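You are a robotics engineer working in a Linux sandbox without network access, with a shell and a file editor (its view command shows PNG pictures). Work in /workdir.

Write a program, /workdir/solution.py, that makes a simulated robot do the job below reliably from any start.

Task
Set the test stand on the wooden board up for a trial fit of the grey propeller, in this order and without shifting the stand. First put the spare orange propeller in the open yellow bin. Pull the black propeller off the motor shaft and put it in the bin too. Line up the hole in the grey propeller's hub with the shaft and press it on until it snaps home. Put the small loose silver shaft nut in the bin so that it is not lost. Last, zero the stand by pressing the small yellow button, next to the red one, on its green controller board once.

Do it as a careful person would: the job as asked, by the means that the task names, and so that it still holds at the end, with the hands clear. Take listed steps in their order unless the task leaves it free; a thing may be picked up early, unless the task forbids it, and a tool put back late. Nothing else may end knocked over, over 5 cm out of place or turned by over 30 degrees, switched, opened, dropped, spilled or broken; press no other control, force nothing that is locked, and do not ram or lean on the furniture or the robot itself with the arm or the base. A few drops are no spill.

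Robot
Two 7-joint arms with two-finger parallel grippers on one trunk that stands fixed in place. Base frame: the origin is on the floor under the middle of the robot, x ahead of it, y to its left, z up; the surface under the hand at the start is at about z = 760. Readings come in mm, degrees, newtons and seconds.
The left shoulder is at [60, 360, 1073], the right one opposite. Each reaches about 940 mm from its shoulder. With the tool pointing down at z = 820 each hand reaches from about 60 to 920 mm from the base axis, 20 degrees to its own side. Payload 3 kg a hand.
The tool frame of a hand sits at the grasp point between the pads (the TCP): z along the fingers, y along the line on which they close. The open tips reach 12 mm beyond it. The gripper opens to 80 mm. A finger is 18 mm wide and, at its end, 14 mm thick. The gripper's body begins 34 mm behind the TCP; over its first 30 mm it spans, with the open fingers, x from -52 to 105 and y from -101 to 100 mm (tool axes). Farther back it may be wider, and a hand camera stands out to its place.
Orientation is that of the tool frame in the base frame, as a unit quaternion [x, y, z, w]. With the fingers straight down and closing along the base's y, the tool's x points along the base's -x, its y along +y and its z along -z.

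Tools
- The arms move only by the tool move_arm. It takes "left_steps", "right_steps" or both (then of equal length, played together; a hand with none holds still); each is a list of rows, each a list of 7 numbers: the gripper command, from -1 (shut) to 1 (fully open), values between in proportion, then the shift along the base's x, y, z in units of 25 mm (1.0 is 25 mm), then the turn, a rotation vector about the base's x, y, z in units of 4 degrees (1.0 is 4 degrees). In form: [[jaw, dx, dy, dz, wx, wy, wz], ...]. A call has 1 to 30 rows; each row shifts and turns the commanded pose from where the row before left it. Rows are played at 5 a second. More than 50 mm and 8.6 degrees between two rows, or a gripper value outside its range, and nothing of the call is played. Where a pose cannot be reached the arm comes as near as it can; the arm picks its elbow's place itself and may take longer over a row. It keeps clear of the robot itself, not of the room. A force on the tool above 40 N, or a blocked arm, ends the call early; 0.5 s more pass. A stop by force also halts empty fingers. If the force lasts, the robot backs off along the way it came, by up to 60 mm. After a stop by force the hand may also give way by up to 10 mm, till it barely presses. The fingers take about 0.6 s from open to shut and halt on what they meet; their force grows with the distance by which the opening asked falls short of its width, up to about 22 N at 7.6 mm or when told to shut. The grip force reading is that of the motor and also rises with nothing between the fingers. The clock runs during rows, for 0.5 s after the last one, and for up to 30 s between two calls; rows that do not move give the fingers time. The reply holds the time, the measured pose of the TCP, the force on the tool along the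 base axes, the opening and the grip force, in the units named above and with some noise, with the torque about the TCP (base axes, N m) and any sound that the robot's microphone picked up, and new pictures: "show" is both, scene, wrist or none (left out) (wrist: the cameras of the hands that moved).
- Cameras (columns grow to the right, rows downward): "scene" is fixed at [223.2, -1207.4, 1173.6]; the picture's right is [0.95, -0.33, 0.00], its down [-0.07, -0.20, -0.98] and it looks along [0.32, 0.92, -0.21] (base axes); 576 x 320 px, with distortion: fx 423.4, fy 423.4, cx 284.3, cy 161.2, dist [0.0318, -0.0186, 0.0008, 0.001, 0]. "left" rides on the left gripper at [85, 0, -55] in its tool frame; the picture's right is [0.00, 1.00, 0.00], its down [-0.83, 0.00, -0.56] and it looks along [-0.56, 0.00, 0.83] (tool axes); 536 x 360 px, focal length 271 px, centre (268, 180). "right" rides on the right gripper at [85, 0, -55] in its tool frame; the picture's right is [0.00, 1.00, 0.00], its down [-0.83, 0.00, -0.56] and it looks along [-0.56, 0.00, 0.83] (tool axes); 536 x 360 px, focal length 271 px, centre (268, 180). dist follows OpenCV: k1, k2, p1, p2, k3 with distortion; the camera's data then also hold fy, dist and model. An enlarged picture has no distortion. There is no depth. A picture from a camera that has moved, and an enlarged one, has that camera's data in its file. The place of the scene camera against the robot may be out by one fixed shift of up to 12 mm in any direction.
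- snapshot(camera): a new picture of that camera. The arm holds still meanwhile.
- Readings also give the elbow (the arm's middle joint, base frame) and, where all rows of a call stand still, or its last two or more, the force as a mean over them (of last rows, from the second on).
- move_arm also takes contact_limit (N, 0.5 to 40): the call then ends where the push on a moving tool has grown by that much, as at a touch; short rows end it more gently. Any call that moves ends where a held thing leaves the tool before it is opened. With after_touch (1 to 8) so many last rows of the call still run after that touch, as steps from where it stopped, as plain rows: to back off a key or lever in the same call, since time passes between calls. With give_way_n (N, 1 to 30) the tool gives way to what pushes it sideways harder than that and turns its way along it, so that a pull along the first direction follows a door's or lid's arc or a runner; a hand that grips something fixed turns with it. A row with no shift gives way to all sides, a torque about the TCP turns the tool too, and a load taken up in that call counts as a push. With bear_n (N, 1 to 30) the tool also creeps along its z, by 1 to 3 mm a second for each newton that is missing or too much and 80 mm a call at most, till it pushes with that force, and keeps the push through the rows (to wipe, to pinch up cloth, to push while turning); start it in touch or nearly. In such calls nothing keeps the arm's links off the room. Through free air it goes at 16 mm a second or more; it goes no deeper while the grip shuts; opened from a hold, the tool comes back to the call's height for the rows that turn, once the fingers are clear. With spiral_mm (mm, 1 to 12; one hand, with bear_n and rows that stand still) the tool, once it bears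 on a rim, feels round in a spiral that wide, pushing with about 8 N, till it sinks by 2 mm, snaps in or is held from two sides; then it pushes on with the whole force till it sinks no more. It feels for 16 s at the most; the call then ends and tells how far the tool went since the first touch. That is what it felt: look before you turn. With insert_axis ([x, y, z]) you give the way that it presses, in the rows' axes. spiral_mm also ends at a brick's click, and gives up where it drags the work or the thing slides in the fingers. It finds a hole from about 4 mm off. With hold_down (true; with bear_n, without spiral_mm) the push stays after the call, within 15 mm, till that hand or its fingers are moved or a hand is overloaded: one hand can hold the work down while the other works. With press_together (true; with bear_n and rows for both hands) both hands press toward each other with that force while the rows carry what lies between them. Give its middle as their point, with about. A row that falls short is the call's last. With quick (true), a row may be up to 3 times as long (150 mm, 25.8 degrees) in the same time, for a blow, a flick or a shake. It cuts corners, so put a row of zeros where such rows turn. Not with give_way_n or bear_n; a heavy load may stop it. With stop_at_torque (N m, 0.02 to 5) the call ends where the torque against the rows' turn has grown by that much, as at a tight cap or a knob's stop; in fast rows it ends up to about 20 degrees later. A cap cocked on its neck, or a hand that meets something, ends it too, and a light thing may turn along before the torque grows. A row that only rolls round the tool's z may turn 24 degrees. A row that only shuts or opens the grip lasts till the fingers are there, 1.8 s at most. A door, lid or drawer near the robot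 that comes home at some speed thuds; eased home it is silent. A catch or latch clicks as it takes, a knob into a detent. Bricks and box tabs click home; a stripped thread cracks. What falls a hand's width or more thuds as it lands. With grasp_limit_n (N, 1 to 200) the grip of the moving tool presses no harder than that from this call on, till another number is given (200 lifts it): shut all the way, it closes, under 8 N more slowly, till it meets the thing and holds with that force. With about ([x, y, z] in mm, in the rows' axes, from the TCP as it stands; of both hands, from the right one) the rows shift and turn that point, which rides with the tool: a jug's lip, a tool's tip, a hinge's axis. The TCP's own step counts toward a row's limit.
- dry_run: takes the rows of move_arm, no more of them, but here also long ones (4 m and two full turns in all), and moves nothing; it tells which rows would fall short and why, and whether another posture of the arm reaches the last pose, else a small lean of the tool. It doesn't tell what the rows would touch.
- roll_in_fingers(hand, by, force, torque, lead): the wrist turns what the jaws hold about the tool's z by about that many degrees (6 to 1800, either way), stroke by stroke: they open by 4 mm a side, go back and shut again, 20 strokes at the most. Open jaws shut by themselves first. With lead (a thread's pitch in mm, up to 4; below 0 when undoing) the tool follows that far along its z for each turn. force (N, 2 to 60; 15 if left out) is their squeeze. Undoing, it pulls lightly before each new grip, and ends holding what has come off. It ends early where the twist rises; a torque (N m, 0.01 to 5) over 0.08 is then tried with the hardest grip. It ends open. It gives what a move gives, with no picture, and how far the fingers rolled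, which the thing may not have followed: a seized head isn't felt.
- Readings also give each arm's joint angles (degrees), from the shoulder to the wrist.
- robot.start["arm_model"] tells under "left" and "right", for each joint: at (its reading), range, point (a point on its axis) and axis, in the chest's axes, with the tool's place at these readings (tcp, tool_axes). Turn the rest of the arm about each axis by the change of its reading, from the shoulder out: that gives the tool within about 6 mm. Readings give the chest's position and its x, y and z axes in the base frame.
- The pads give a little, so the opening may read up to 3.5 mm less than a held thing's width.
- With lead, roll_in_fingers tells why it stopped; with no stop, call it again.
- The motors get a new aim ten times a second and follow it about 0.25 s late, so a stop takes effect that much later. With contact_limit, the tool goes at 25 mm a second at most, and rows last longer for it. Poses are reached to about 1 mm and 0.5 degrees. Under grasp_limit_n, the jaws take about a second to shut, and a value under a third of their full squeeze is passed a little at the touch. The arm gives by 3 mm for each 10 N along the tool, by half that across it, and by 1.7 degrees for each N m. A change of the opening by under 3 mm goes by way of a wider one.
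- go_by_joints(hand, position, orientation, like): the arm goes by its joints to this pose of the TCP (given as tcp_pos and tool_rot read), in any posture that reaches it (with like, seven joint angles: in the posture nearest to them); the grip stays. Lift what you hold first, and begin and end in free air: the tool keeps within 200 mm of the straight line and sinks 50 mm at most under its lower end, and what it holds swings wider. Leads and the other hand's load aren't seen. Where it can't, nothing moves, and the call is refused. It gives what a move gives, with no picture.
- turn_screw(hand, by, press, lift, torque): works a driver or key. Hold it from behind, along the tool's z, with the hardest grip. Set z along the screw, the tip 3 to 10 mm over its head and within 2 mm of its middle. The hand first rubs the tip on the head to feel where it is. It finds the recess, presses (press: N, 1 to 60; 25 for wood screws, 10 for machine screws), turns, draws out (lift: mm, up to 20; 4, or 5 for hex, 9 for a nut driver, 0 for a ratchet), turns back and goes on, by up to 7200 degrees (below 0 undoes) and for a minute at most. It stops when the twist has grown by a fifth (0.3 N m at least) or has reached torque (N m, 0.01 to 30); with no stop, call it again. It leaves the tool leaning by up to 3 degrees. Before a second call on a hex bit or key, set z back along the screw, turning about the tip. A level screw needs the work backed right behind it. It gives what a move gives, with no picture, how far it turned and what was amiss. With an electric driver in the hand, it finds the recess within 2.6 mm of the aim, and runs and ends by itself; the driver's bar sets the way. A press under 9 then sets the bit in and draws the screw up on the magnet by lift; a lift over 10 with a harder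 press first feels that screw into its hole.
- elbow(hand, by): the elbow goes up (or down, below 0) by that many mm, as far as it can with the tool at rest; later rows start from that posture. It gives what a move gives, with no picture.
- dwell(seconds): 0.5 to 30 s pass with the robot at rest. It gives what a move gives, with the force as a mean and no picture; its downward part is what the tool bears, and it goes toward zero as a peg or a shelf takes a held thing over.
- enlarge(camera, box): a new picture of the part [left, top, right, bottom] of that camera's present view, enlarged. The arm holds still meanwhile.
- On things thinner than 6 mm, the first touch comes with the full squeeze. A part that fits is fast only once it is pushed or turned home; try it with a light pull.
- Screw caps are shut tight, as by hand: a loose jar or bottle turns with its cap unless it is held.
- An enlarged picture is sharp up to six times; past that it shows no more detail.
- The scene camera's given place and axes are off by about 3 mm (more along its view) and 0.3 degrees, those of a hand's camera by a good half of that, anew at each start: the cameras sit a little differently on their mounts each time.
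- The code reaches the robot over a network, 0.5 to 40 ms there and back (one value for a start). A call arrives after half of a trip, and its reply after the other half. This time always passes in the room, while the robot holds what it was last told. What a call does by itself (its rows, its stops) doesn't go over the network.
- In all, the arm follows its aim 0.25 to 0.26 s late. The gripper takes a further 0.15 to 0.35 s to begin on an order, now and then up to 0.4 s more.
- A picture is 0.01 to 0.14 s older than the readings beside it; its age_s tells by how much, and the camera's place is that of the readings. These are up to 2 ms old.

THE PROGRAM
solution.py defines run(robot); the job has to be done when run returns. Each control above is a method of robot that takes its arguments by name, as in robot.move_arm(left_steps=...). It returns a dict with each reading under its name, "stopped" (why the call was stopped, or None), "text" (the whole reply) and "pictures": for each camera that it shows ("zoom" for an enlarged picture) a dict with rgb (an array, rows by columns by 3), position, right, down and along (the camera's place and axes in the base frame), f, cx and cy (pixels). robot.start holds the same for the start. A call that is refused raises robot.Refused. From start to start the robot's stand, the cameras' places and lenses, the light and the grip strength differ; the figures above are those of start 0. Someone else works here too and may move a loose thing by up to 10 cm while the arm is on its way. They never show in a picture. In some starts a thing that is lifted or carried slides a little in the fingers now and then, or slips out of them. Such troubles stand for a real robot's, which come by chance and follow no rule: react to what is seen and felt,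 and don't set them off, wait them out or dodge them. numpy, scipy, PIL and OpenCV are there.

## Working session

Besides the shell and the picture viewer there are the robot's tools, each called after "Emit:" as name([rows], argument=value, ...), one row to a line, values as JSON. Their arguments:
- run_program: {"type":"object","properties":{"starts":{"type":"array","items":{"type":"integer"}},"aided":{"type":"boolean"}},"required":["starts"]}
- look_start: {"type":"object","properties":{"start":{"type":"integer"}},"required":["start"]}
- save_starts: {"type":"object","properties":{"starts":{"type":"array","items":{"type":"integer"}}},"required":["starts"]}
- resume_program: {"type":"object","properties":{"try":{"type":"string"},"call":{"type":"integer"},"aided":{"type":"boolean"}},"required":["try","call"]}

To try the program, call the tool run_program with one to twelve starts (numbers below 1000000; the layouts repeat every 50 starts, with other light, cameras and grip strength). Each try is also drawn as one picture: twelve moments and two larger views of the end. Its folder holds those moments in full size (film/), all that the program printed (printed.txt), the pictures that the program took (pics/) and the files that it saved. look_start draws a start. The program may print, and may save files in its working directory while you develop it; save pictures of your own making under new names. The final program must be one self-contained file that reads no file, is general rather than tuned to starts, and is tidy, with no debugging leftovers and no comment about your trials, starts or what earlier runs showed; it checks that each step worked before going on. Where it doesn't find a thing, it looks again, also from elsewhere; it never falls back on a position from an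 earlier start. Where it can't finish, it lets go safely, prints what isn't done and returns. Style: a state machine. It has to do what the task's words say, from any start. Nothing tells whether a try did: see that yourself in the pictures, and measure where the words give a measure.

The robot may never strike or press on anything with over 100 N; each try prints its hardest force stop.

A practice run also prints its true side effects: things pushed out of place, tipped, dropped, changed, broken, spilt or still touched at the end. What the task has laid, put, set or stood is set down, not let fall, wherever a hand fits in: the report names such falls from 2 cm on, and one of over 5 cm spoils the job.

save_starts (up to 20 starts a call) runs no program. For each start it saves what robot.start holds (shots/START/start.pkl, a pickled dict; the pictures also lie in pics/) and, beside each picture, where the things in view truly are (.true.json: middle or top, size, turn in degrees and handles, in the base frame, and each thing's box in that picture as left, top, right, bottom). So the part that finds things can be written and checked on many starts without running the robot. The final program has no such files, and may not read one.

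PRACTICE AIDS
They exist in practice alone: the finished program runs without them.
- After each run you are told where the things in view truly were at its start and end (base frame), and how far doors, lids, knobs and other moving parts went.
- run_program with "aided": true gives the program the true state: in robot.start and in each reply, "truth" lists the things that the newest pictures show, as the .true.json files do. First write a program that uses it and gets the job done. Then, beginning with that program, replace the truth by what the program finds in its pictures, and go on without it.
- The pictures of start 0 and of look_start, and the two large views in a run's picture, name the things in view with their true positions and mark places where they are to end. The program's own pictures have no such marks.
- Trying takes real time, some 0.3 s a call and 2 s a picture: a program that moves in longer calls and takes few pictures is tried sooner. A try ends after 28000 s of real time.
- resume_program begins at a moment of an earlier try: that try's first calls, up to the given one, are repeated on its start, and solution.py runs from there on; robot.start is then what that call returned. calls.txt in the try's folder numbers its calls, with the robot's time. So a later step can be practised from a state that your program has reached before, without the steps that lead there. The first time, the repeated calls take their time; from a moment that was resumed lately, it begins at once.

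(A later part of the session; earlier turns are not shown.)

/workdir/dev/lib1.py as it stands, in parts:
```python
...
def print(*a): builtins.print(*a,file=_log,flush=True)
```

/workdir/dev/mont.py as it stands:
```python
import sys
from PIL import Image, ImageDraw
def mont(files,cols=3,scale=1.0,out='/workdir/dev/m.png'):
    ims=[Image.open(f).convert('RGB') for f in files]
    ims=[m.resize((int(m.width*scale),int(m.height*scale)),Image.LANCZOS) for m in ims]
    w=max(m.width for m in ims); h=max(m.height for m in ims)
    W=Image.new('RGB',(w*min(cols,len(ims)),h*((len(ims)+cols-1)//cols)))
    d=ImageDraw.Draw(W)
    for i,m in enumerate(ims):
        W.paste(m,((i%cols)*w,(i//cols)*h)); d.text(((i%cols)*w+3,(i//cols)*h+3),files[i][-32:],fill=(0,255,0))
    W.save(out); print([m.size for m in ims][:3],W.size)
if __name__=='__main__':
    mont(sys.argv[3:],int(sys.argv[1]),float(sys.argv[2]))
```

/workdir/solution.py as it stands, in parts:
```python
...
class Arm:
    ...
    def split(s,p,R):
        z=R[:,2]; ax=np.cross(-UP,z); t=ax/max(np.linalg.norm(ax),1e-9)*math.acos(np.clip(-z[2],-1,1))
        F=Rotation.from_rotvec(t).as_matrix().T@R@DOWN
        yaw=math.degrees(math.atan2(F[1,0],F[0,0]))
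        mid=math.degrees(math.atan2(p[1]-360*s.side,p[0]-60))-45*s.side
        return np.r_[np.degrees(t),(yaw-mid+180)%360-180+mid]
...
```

```bash
cd /workdir; mkdir -p dev/src; cat > dev/src/a_base.py <<'E'
"""Sets the motor test stand up for a trial fit of the grey propeller.

Lengths are in mm, angles in degrees, positions in the robot's base frame.
"""
import math
from dataclasses import dataclass

import cv2
import numpy as np
from scipy.spatial.transform import Rotation

X, Y, UP = np.eye(3)
DOWNWARD = np.diag([-1.0, 1.0, -1.0])
TABLE = 760.0

# The robot's own measures (tool frame).
CAMERA_PLACE = np.array([85.0, 0.0, -55.0])
CAMERA_TILT = 34.2
PAD_THICKNESS = 7.3
PAD_CORNER = np.array([0.0, 33.5, 81.5])  # between the pads' rear corners, in camera axes
SHOULDER = np.array([60.0, 360.0, 1073.0])


class Trouble(Exception):
    """A step did not work out; the state machine decides what follows."""


# ---------------------------------------------------------------- geometry

def unit(v):
    return np.asarray(v, float) / np.linalg.norm(v)


def length(v):
    return float(np.linalg.norm(v))


def cos(angle):
    return math.cos(math.radians(angle))


def sin(angle):
    return math.sin(math.radians(angle))


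def heading(angle):
    return np.array([cos(angle), sin(angle), 0.0])


def bearing(v):
    return math.degrees(math.atan2(v[1], v[0]))


def wrap(angle):
    return (angle + 180) % 360 - 180


def at_height(point, z):
    return np.array([point[0], point[1], z], float)


def turn(axis, angle):
    return Rotation.from_rotvec(unit(axis) * math.radians(angle)).as_matrix()


def frame(z, x):
    z = unit(z)
    x = unit(x - z * (x @ z))
    return np.column_stack([x, np.cross(z, x), z])


def lean(side, normal, angle):
    """Tool frame that points against normal, tipped by angle toward side, where its camera is."""
    return frame(side * sin(angle) - normal * cos(angle), side)


def meet(rays):
    """The point nearest to all rays, and its greatest distance from one of them."""
    across = [np.eye(3) - np.outer(d, d) for _, d in rays]
    point = np.linalg.lstsq(sum(across), sum(m @ o for m, (o, _) in zip(across, rays)), rcond=None)[0]
    return point, max(length(m @ (point - o)) for m, (o, _) in zip(across, rays))


# ---------------------------------------------------------------- pictures

class View:
    """A hand camera's picture with the camera's place, corrected for its mount."""

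    def __init__(self, picture, shift):
        self.rgb = np.ascontiguousarray(picture["rgb"])
        self.origin = np.asarray(picture["position"], float) + shift
        self.axes = np.array([picture["right"], picture["down"], picture["along"]], float)
        self.f = picture["f"]
        self.centre = np.array([picture["cx"], picture["cy"]]) - 0.5
        self.clear = np.ones(self.rgb.shape[:2], np.uint8)

    def pixel(self, points):
        local = (np.asarray(points, float) - self.origin) @ self.axes.T
        return self.centre + self.f * local[..., :2] / np.maximum(local[..., 2:], 1e-3)

    def ray(self, pixel):
        return self.origin, unit(np.append((np.asarray(pixel) - self.centre) / self.f, 1) @ self.axes)

    def ray_to(self, point):
        return self.origin, unit(point - self.origin)

    def onto(self, pixel, point, normal=UP):
        """Where a pixel's ray meets the plane through point."""
        origin, way = self.ray(pixel)
        return origin + way * ((point - origin) @ normal) / (way @ normal)

    def hide(self, points):
        outline = cv2.convexHull(np.clip(self.pixel(points), -2e4, 2e4).astype(np.int32))
        cv2.fillConvexPoly(self.clear, outline, 0)


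class Plan:
    """A view redrawn to scale on a plane: columns along ex, rows along ey."""

    def __init__(self, view, middle, reach, step, ex=X, ey=Y):
        self.middle, self.step, self.ex, self.ey = np.asarray(middle, float), step, ex, ey
        self.half = int(round(reach / step))
        ticks = np.arange(-self.half, self.half + 1) * step
        self.x, self.y = np.meshgrid(ticks, ticks)
        grid = view.pixel(self.middle + self.x[..., None] * ex + self.y[..., None] * ey).astype(np.float32)
        source = view.rgb.astype(np.float32)
        crowding = step * view.f / length(self.middle - view.origin)
        if crowding > 1.3:
            source = cv2.GaussianBlur(source, (0, 0), crowding / 2.5)
        self.rgb = cv2.remap(source, grid, None, cv2.INTER_LINEAR, borderMode=cv2.BORDER_REPLICATE)
        self.seen = cv2.remap(view.clear, grid, None, cv2.INTER_NEAREST) > 0

    def point(self, column, row):
        return self.middle + self.step * ((column - self.half) * self.ex + (row - self.half) * self.ey)


def pad_corner(rgb, side):
    """Pixel where a wide-open finger's dark pad forms a corner with the light finger, and its contrast."""
    grey = np.log(rgb.astype(np.float32).mean(axis=2) + 8)[:, ::-side]
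    crop = cv2.resize(grey[242:346, 88:156], None, fx=4, fy=4, interpolation=cv2.INTER_CUBIC)
    v, u = (np.mgrid[0:240, 0:96] + 0.5) / 4 - np.array([33, 4])[:, None, None]
    inward = u - np.where(v < 0, -0.47 * v, 0.53 * v)
    edge = (-inward * np.exp(-inward ** 2 / 4) * (np.abs(v) > 1.5)).astype(np.float32)
    _, contrast, _, (x, y) = cv2.minMaxLoc(cv2.matchTemplate(crop, edge, cv2.TM_CCORR) / np.abs(edge).sum())
    column = 92 + x / 4
    return np.array([column if side < 0 else rgb.shape[1] - column, 275 + y / 4]), contrast


def mount_error(picture, opening):
    """How far a hand camera sits from its stated place, in its own axes, judged by the open fingers."""
    (left, left_contrast), (right, right_contrast) = (pad_corner(picture["rgb"], side) for side in (-1, 1))
    if min(left_contrast, right_contrast) < 0.12 or abs(left[1] - right[1]) > 5:
        return None
    depth = (opening + 2 * PAD_THICKNESS) * picture["f"] / (right[0] - left[0])
    seen = np.append(((left + right) / 2 - [picture["cx"], picture["cy"]]) / picture["f"], 1) * depth
    return PAD_CORNER - seen if length(PAD_CORNER - seen) < 8 else None


# ---------------------------------------------------------------- arms

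class Arm:
    """One arm: straight moves, reach checks and its camera."""

    def __init__(self, robot, name):
        self.robot, self.name = robot, name
        self.side = 1 if name == "left" else -1
        self.shoulder = SHOULDER * [1, self.side, 1]
        self.jaw = 1.0
        self.bias = np.zeros(3)
        self.mount = np.zeros(3)
        self.heard = ""
        self.read(robot.start)
        self.camera = self.R.T @ np.array([robot.start["pictures"][name][k] for k in ("right", "down", "along")]).T
        self.take(robot.start, name)
        self.aim = (self.p, self.R)

    def read(self, reply):
        self.reading = np.array(reply[self.name + "_tcp_pos"], float)
        self.p = self.reading + self.bias
        self.R = Rotation.from_quat(reply[self.name + "_tool_rot"]).as_matrix()
        self.width = reply[self.name + "_gripper_width"]
        self.force = np.array(reply[self.name + "_contact_force"], float)

    def outward(self, point):
        return unit(at_height(point - self.shoulder, 0))

    def attitude(self, p, R):
        """An orientation as tilt and yaw, the yaw counted within the wrist's range."""
        axis = np.cross(-UP, R[:, 2])
        tilt = axis / max(length(axis), 1e-9) * math.acos(np.clip(-R[2, 2], -1, 1))
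        yaw = bearing((Rotation.from_rotvec(tilt).as_matrix().T @ R @ DOWNWARD)[:, 0])
        middle = bearing(p - self.shoulder) + 45
        return np.append(np.degrees(tilt), middle + wrap(yaw - middle))

    def rows(self, start, end, step):
        first, last = self.attitude(*start), self.attitude(*end)
        count = max(1, math.ceil(max(length(end[0] - start[0]) / step, length(last - first) / 6.4)))
        rows, before = [], start[1]
        for angles in np.linspace(first, last, count + 1)[1:]:
            R = Rotation.from_rotvec(angles[:3], degrees=True).as_matrix() @ turn(UP, angles[3]) @ DOWNWARD
            twist = Rotation.from_matrix(R @ before.T).as_rotvec(degrees=True)
            rows.append(self.row((end[0] - start[0]) / count, twist))
            before = R
        return rows

    def row(self, shift=(0, 0, 0), twist=(0, 0, 0)):
        return [float(v) for v in (self.jaw, *np.divide(shift, 25), *np.divide(twist, 4))]

    def play(self, rows, **options):
        """Plays rows; tells whether all of them ran as asked."""
        self.heard = ""
        for first in range(0, len(rows), 30):
            reply = self.robot.move_arm(**{self.name + "_steps": rows[first:first + 30]}, **options)
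            self.read(reply)
            self.aim = (self.p, self.R)
            self.heard += "".join(line for line in reply["text"].splitlines() if line.startswith("heard"))
            self.stop = reply["stopped"] or ("out of reach" if "out of reach" in reply["text"] else "")
            log(self, reply, len(rows), options)  #DBG
            if self.stop:
                return False
        return True

    def go(self, p, R=None, step=40, **options):
        goal = (np.asarray(p, float), self.aim[1] if R is None else R)
        arrived = self.play(self.rows(self.aim, goal, step) + [self.row()], **options)
        if arrived:
            self.aim = goal
        return arrived

    def settle(self, p, R=None, step=40, within=0.9, **options):
        """Moves, then takes out what the arm missed."""
        R = self.aim[1] if R is None else R
        for _ in range(4):
            if not self.go(p, R, step, **options):
                return False
            if length(self.p - p) < within:
                break
            self.aim = (self.p, self.R)
        return True

    def jaws(self, opening, **options):
        aim = self.aim
        self.jaw = opening / 40 - 1
        if self.play([self.row()] * 4, **options) and not options:
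            self.aim = aim

    def reaches(self, *poses):
        rows, start = [], self.aim
        for pose in poses:
            rows += self.rows(start, pose, 40)
            start = pose
        return "fall short" not in self.robot.dry_run(**{self.name + "_steps": merged(rows)})["text"]

    def station(self, target, distance, R):
        """Where the TCP has to be for the camera to look at target from that far."""
        return target - R @ (distance * self.camera[:, 2] + CAMERA_PLACE)

    def take(self, reply, key):
        picture = reply["pictures"][key]
        self.read(reply)
        self.bias = np.asarray(picture["position"], float) - self.R @ CAMERA_PLACE - self.reading
        self.p = self.reading + self.bias
        if key == self.name and self.width > 79 and not self.mount.any():
            error = mount_error(picture, self.width)
            if error is not None:
                self.mount = self.camera @ error
        view = View(picture, self.R @ self.mount)
        for side in (-1, 1):
            gap = self.width / 2 - 1.5
            for near, far, outer in ((13, -9, 15), (-9, -45, 30)):
                corners = [[x, side * (gap + y), z] for x in (-10, 10) for y, z in
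                           ((0, near), (15, near), (0, far), (outer, far))]
                view.hide(self.p + np.array(corners) @ self.R.T)
        return view

    def look(self, target=None, zoom=1):
        if zoom == 1:
            return self.take(self.robot.snapshot(camera=self.name), self.name)
        whole = self.robot.start["pictures"][self.name]
        size = np.array(whole["rgb"].shape[1::-1])
        local = self.camera.T @ (self.R.T @ (target - self.p) - CAMERA_PLACE - self.mount)
        middle = [whole["cx"], whole["cy"]] + whole["f"] * local[:2] / local[2]
        corner = np.clip(middle - size / zoom / 2, 0, size - size / zoom)
        box = [int(v) for v in (*corner, *(corner + size / zoom))]
        return self.take(self.robot.enlarge(camera=self.name, box=box), "zoom")


def merged(rows):
    """The same way in at most 30 longer rows."""
    fused = []
    for group in np.array_split(np.array(rows), min(30, len(rows))):
        twist = Rotation.identity()
        for row in group:
            twist = Rotation.from_rotvec(row[4:] * 4, degrees=True) * twist
        fused.append([float(v) for v in (group[0, 0], *group[:, 1:4].sum(axis=0), *twist.as_rotvec(degrees=True) / 4)])
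    return fused


E
cat > dev/src/dbg.py <<'E'
import pickle, builtins
np.set_printoptions(precision=1,suppress=True,linewidth=220)
_log=open('log.txt','w')
def note(*a): builtins.print(*a,file=_log,flush=True)
def log(arm,r,n,opt):
    note('%.0f'%r['t'],arm.name,n,arm.p,'F',arm.force,'w',arm.width,'J',np.round(r[arm.name+'_joint angles']).astype(int),arm.heard,arm.stop[:90],opt or '')
def truth(r,name):
    for t in r.get('truth',[]):
        if t['name']==name: return t
def keep(name,view):
    pickle.dump(view.__dict__,open(name+'.pkl','wb')); cv2.imwrite(name+'.png',view.rgb[:,:,::-1]); return view
E
cat > dev/e17.py <<'E'
def run(robot):
    L,Rr=Arm(robot,'left'),Arm(robot,'right')
    off=np.array(truth(robot.start,'parts bin')['centre'])-[550,180,822]; off[2]=0
    pickle.dump(off,open('off.pkl','wb'))
    k=int(abs(L.p[0]*10))%12
    note('>> mount',L.mount,Rr.mount,'k',k)
    rng=np.random.default_rng(int(L.p[0]*10))
    RD=lean(-X,UP,CAMERA_TILT)
    order=(L,Rr) if L.p[1]<180 else (Rr,L)
    for A in order: A.go(A.station(np.array([500,190*A.side,760.]),440,RD),RD)
    for A in order: keep('sv_'+A.name,A.look())
    C=off+[811.3,-97.3,874.]; a=heading(136); b=heading(46)*cos(44)+UP*sin(44)
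    for A in order: A.go([560,170*A.side,1106],DOWNWARD); keep('so_'+A.name,A.look()); keep('soz_'+A.name,A.look(C,2))
    L.go([480,380,1080]); 
    def top(A,P,h,e,name,zoom=1):
        R=lean(e,UP,CAMERA_TILT); ok=A.reaches((A.station(P,h,R),R)); A.go(A.station(P,h,R),R); note('>> top',name,ok,A.stop); keep(name,A.look(P,zoom))
    Rr.jaw=-.2; L.jaw=-.2
    top(Rr,off+[550,-270,765],220,-Y,'orange')
    top(Rr,off+[643,-170,765],160,-X,'nut',2)
    Rr.go([Rr.p[0],Rr.p[1],1050])
    M=C-27*a+np.r_[rng.normal(0,4,2),0]
    top(Rr,M,220,heading(bearing(Rr.outward(M))-25),'motor',3); keep('motor1',Rr.look())
    Bt=off+[910,-233,786]; f=heading(20); R=frame(f*sin(24)-UP*cos(24),heading(-48)); tip=R@[-9,-13*np.sign(R[:,1]@f),12]
    Rr.jaws(0); Rr.go(Bt-tip+[-50,-40,200],R); Rr.go(Bt-tip+[-25,-10,110]); keep('bt1',Rr.look(Bt,2)); Rr.go(Bt-tip+[0,0,28]); keep('bt2',Rr.look(Bt,4))
    Rr.go(Bt-tip+[-50,-40,200]); Rr.go([480,-380,1080],DOWNWARD)
    top(L,off+[550,180,760],400,-X,'bin')
    top(L,off+[580,-50,765],220,-X,'grey')
    RS=lean(-b,a,35); G=np.array([-6.25,0,9.3]); P=C+1.5*a-RS@G
    L.go(P+60*a+[0,0,150],RS); L.go(P+90*a+30*b); keep('f1',L.look()); keep('f1z',L.look(C,3))
    L.go(P+40*a); keep('f2',L.look()); keep('f2z',L.look(C,3))
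    deep=[0,2.5,5][k%3]
    L.settle(P-deep*a,step=8); L.jaws(0); note('>> deep',deep,'w',L.width,L.force); L.go(P+30*a,step=3); note('>> pull',L.heard,L.stop,L.width)
    r=robot.snapshot(camera='left'); t=truth(r,'black propeller'); note('>> in hand',t and L.R.T@(t['centre']-L.p),'bell',np.array(truth(r,'motor bell')['centre'])-off)
    L.go(P+70*a+40*b+30*RS[:,1]); keep('h1z',L.look(C,3)); keep('h1h',L.look(L.p+L.R@G,4))
    ang,lat=[(0,3.),(4,0),(8,0),(4,2.)][k//3]
    Q=turn(UP,ang); a2=Q@a; R2=Q@RS; P2=C+1.5*a2-R2@G-deep*a2+lat*unit(RS[:,1]+b)
    L.go(P2+40*a2,R2); L.settle(P2+17*a2,step=8)
    L.play([L.row()]*5,bear_n=4,spiral_mm=3,insert_axis=[float(x) for x in -a2]); note('>> insert',ang,lat,L.heard,L.stop[:150],'depth',(L.p-P2)@a)
    L.jaws(32); L.go(L.p+40*a,step=10); r=robot.snapshot(camera='left'); note('>>',np.array(truth(r,'black propeller')['centre'])-off,'bell',np.array(truth(r,'motor bell')['centre'])-off)
E
cat dev/src/a_base.py dev/src/dbg.py dev/e17.py > solution.py; python3 -c "import ast;ast.parse(open('solution.py').read())"; grep -n "sg\*48\|45\*s.side" dev/lib1.py
```

```text
28:        mid=math.degrees(math.atan2(p[1]-360*s.side,p[0]-60))-45*s.side
```

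```bash
cd /workdir; sed -i 's/middle = bearing(p - self.shoulder) + 45/middle = bearing(p - self.shoulder) - 45 * self.side/' dev/src/a_base.py; cat dev/src/a_base.py dev/src/dbg.py dev/e17.py > solution.py
```

```text
(no output)
```

Emit:
run_program(starts=[10,32], aided=true)

```text
start 10: the program crashed; ended at 4 s after 3 calls; force stops 0; side effects: none; picture: runs/022_start10/film.png
truly, at the start (base frame, mm): orange propeller middle [500.0, -270.0, 765.0], turned -90.0 degrees; parts bin middle [500.0, 180.0, 822.0], turned -90.0 degrees; motor bell middle [777.0, -113.0, 874.0], turned to 0.0 degrees (shut 0.0, open 360.0); black propeller middle [761.0, -97.0, 874.0], turned -134.0 degrees; spinner nut middle [593.0, -170.0, 765.0], turned -90.0 degrees; marker pen middle [410.0, -450.0, 769.0], turned -90.0 degrees; 4 mm hex key middle [680.0, -465.0, 762.0], turned -70.0 degrees
truly, at the end (base frame, mm): orange propeller middle [500.0, -270.0, 765.0], turned -90.0 degrees; parts bin middle [500.0, 180.0, 822.0], turned -90.0 degrees; motor bell middle [777.0, -113.0, 874.0], turned to 0.0 degrees (shut 0.0, open 360.0); black propeller middle [761.0, -97.0, 874.0], turned -134.0 degrees; spinner nut middle [593.0, -170.0, 765.0], turned -90.0 degrees; grey propeller middle [530.0, -50.0, 765.0], turned 0.0 degrees; pliers middle [735.0, 217.0, 768.0], turned -8.0 degrees; big battery middle [780.0, -230.0, 781.0], turned 148.0 degrees; plug adapter middle [731.0, 347.0, 764.0], turned -75.0 degrees; marker pen middle [410.0, -450.0, 769.0], turned -90.0 degrees
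truly, parts that move: motor bell turns from 0 (shut) to 360 (open) degrees: 0 at the start, 0 to 0 on the way, 0 at the end
Traceback (most recent call last):
  File "solution.py", line 320, in run
    for A in order: keep('sv_'+A.name,A.look())
                                      ~~~~~~^^
  File "solution.py", line 278, in look
    return self.take(self.robot.snapshot(camera=self.name), self.name)
           ~~~~~~~~~^^^^^^^^^^^^^^^^^^^^^^^^^^^^^^^^^^^^^^^^^^^^^^^^^^
  File "solution.py", line 260, in take
    self.read(reply)
    ~~~~~~~~~^^^^^^^
  File "solution.py", line 178, in read
    self.reading = np.array(reply[self.name + "_tcp_pos"], float)
                            ~~~~~^^^^^^^^^^^^^^^^^^^^^^^^
KeyError: 'left_tcp_pos'

start 32: the program crashed; ended at 4 s after 3 calls; force stops 0; side effects: none; picture: runs/022_start32/film.png
truly, at the start (base frame, mm): orange propeller middle [400.0, -220.0, 765.0], turned -90.0 degrees; parts bin middle [400.0, 230.0, 822.0], turned -90.0 degrees; motor bell middle [677.0, -63.0, 874.0], turned to 0.0 degrees (shut 0.0, open 360.0); black propeller middle [661.0, -47.0, 874.0], turned -134.0 degrees; spinner nut middle [493.0, -120.0, 765.0], turned -90.0 degrees; big battery middle [680.0, -180.0, 781.0], turned 148.0 degrees; 4 mm hex key middle [580.0, -415.0, 762.0], turned -70.0 degrees; jumper wire middle [819.0, -140.0, 832.0]; controller board middle [755.0, -147.0, 784.0], turned -29.0 degrees; jumper wire middle [811.0, -102.0, 824.0]; thrust stand middle [767.0, -116.0, 825.0], turned -90.0 degrees; jumper wire middle [824.0, -98.0, 830.0]; jumper wire middle [834.0, -120.0, 831.0]; pliers middle [635.0, 267.0, 768.0], turned -8.0 degrees
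truly, at the end (base frame, mm): orange propeller middle [400.0, -220.0, 765.0], turned -90.0 degrees; parts bin middle [400.0, 230.0, 822.0], turned -90.0 degrees; motor bell middle [677.0, -63.0, 874.0], turned to 0.0 degrees (shut 0.0, open 360.0); black propeller middle [661.0, -47.0, 874.0], turned -134.0 degrees; spinner nut middle [493.0, -120.0, 765.0], turned -90.0 degrees; big battery middle [680.0, -180.0, 781.0], turned 148.0 degrees; pliers middle [635.0, 267.0, 768.0], turned -8.0 degrees; jumper wire middle [819.0, -140.0, 832.0]; controller board middle [755.0, -147.0, 784.0], turned -29.0 degrees; thrust stand middle [767.0, -116.0, 825.0], turned -90.0 degrees; jumper wire middle [811.0, -102.0, 824.0]; grey propeller middle [430.0, 0.0, 765.0], turned 0.0 degrees; jumper wire middle [824.0, -98.0, 830.0]; jumper wire middle [834.0, -120.0, 831.0]; plug adapter middle [631.0, 396.0, 764.0], turned -75.0 degrees; module plug middle [733.0, -31.0, 773.0], turned 106.0 degrees
truly, parts that move: motor bell turns from 0 (shut) to 360 (open) degrees: 0 at the start, 0 to 0 on the way, 0 at the end
Traceback (most recent call last):
  File "solution.py", line 320, in run
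    for A in order: keep('sv_'+A.name,A.look())
                                      ~~~~~~^^
  File "solution.py", line 278, in look
    return self.take(self.robot.snapshot(camera=self.name), self.name)
           ~~~~~~~~~^^^^^^^^^^^^^^^^^^^^^^^^^^^^^^^^^^^^^^^^^^^^^^^^^^
  File "solution.py", line 260, in take
    self.read(reply)
    ~~~~~~~~~^^^^^^^
  File "solution.py", line 178, in read
    self.reading = np.array(reply[self.name + "_tcp_pos"], float)
                            ~~~~~^^^^^^^^^^^^^^^^^^^^^^^^
KeyError: 'left_tcp_pos'
```

```bash
cd /workdir; for d in runs/022*; do echo $d; grep -E '>>|reach' $d/log.txt | cut -c1-230; done; d=runs/022_start10; python3 dev/mont.py 4 0.72 $d/{sv_left,sv_right,soz_left,soz_right,orange,nut,motor,motor1,bt1,bt2,bin,f1,f1z,f2z,h1z,h1h}.png
```

```text
runs/022_start10
>> mount [ 3.2 -0.6 -3.2] [ 1.1  0.8 -1.5] k 5
runs/022_start32
>> mount [-1.6 -0.4  1.6] [-0.3 -0.5  0.4] k 6Traceback (most recent call last):
  File "/workdir/dev/mont.py", line 13, in <module>
    mont(sys.argv[3:],int(sys.argv[1]),float(sys.argv[2]))
    ~~~~^^^^^^^^^^^^^^^^^^^^^^^^^^^^^^^^^^^^^^^^^^^^^^^^^^
  File "/workdir/dev/mont.py", line 4, in mont
    ims=[Image.open(f).convert('RGB') for f in files]
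         ~~~~~~~~~~^^^
    fp = builtins.open(filename, "rb")
FileNotFoundError: [Errno 2] No such file or directory: 'runs/022_start10/sv_left.png'
```

View /workdir/dev/m.png

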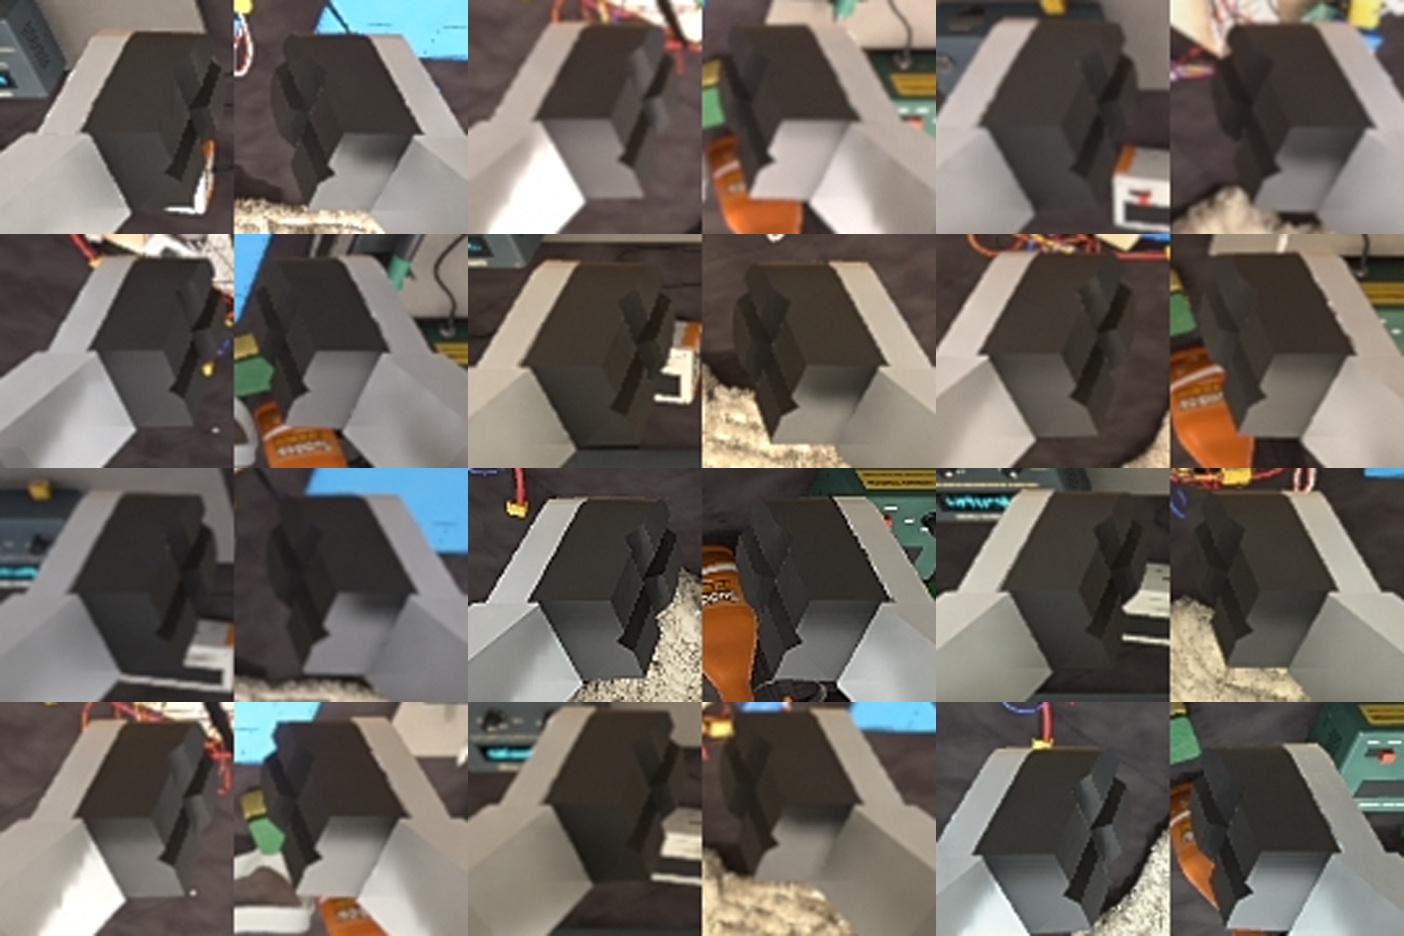

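```bash
cd /workdir; python3 - <<'E'
s=open('dev/src/a_base.py').read()
s=s.replace('''        self.bias = np.zeros(3)
        self.mount = np.zeros(3)
        self.heard = ""
        self.read(robot.start)
        self.camera = self.R.T @ np.array([robot.start["pictures"][name][k] for k in ("right", "down", "along")]).T
        self.take(robot.start, name)
        self.aim = (self.p, self.R)

    def read(self, reply):
        self.reading = np.array(reply[self.name + "_tcp_pos"], float)
        self.p = self.reading + self.bias
''','''        self.heard = self.stop = ""
        self.bias = self.mount = np.zeros(3)
        self.read(robot.start)
        picture = robot.start["pictures"][name]
        self.bias = np.asarray(picture["position"]) - self.R @ CAMERA_PLACE - self.p
        self.read(robot.start)
        self.aim = (self.p, self.R)
        self.take(robot.start, name)

    def read(self, reply):
        self.p = np.array(reply[self.name + "_tcp_pos"], float) + self.bias
''')
s=s.replace('''        self.read(reply)
        self.bias = np.asarray(picture["position"], float) - self.R @ CAMERA_PLACE - self.reading
        self.p = self.reading + self.bias
''','''        self.p = np.asarray(picture["position"], float) - self.R @ CAMERA_PLACE
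''')
s=s.replace("self.camera","CAMERA_AXES")
s=s.replace("CAMERA_TILT = 34.2\n","CAMERA_TILT = 34.2\nCAMERA_AXES = Rotation.from_euler(\"zy\", [90, -CAMERA_TILT], degrees=True).as_matrix()  # right, down, along\n")
open('dev/src/a_base.py','w').write(s)
exec(s.split('class Trouble')[0]); print(CAMERA_AXES.T)
E
cat dev/src/a_base.py dev/src/dbg.py dev/e17.py > solution.py
```

```text
[[ 1.66533454e-16  1.00000000e+00  5.55111512e-17]
 [-8.27080574e-01  1.66533454e-16 -5.62083378e-01]
 [-5.62083378e-01  0.00000000e+00  8.27080574e-01]]
```

Emit:
run_program(starts=[10], aided=true)

```text
start 10: the program ran to its end; ended at 81 s after 58 calls; force stops 0; side effects: none; picture: runs/023_start10/film.png
truly, at the start (base frame, mm): orange propeller middle [500.0, -270.0, 765.0], turned -90.0 degrees; parts bin middle [500.0, 180.0, 822.0], turned -90.0 degrees; motor bell middle [777.0, -113.0, 874.0], turned to 0.0 degrees (shut 0.0, open 360.0); black propeller middle [761.0, -97.0, 874.0], turned -134.0 degrees; spinner nut middle [593.0, -170.0, 765.0], turned -90.0 degrees; marker pen middle [410.0, -450.0, 769.0], turned -90.0 degrees; 4 mm hex key middle [680.0, -465.0, 762.0], turned -70.0 degrees
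truly, at the end (base frame, mm): orange propeller middle [500.0, -270.0, 765.0], turned -90.0 degrees; parts bin middle [500.0, 180.0, 822.0], turned -90.0 degrees; motor bell middle [777.0, -113.0, 874.0], turned to -7.1 degrees (shut 0.0, open 360.0); black propeller middle [761.0, -97.0, 874.0], turned -134.0 degrees; spinner nut middle [593.0, -170.0, 765.0], turned -90.0 degrees; module plug middle [833.0, -81.0, 773.0], turned 107.0 degrees; motor wire middle [880.0, -72.0, 795.0]; motor wire middle [879.0, -68.0, 792.0]; motor wire middle [883.0, -76.0, 796.0]; taped harness middle [881.0, -89.0, 794.0]; thrust stand middle [867.0, -165.0, 825.0], turned -90.0 degrees; sleeved power module middle [874.0, -38.0, 773.0], turned 161.0 degrees; big battery middle [780.0, -230.0, 781.0], turned 148.0 degrees; jumper wire middle [911.0, -152.0, 825.0]; controller board middle [856.0, -197.0, 784.0], turned -29.0 degrees; jumper wire middle [918.0, -149.0, 819.0]
truly, parts that move: motor bell turns from 0 (shut) to 360 (open) degrees: 0 at the start, -7.2 to 0 on the way, -7.1 at the end; zero button slides from 0 (shut) to 1 (open) mm: -0 at the start, -0 to -0 on the way, -0 at the end; record button slides from 0 (shut) to 1 (open) mm: -0 at the start, -0 to -0 on the way, -0 at the end
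```

```bash
cd /workdir; d=$(ls -d runs/*_start10 | tail -1); echo $d; grep -E '>>|reach' $d/log.txt | cut -c1-230; python3 dev/mont.py 4 0.72 $d/{sv_left,sv_right,soz_left,soz_right,orange,nut,motor,motor1,bt1,bt2,bin,f1,f1z,f2z,h1z,h1h}.png
```

```text
runs/023_start10
>> mount [ 3.2 -0.6 -3.2] [ 1.1  0.8 -1.5] k 5
>> top orange True 
>> top nut True 
>> top motor True 
>> top bin True 
>> top grey True 
>> deep 5 w 13.3 [-2.3 -1.5  1.8]
>> pull heard: pop  13.3
>> in hand [-4.1  0.9  4.9] bell [ 827. -113.  874.]
>> insert 4 0 heard: snap stopped in row 5 (left hand): it sank and bears again, or is held from two sides; the commanded pose is now the measured one depth -0.6722307466978655
>> [811. -97. 874.] bell [ 827. -113.  874.]
[(385, 259), (385, 259), (385, 259)] (1540, 1036)
```

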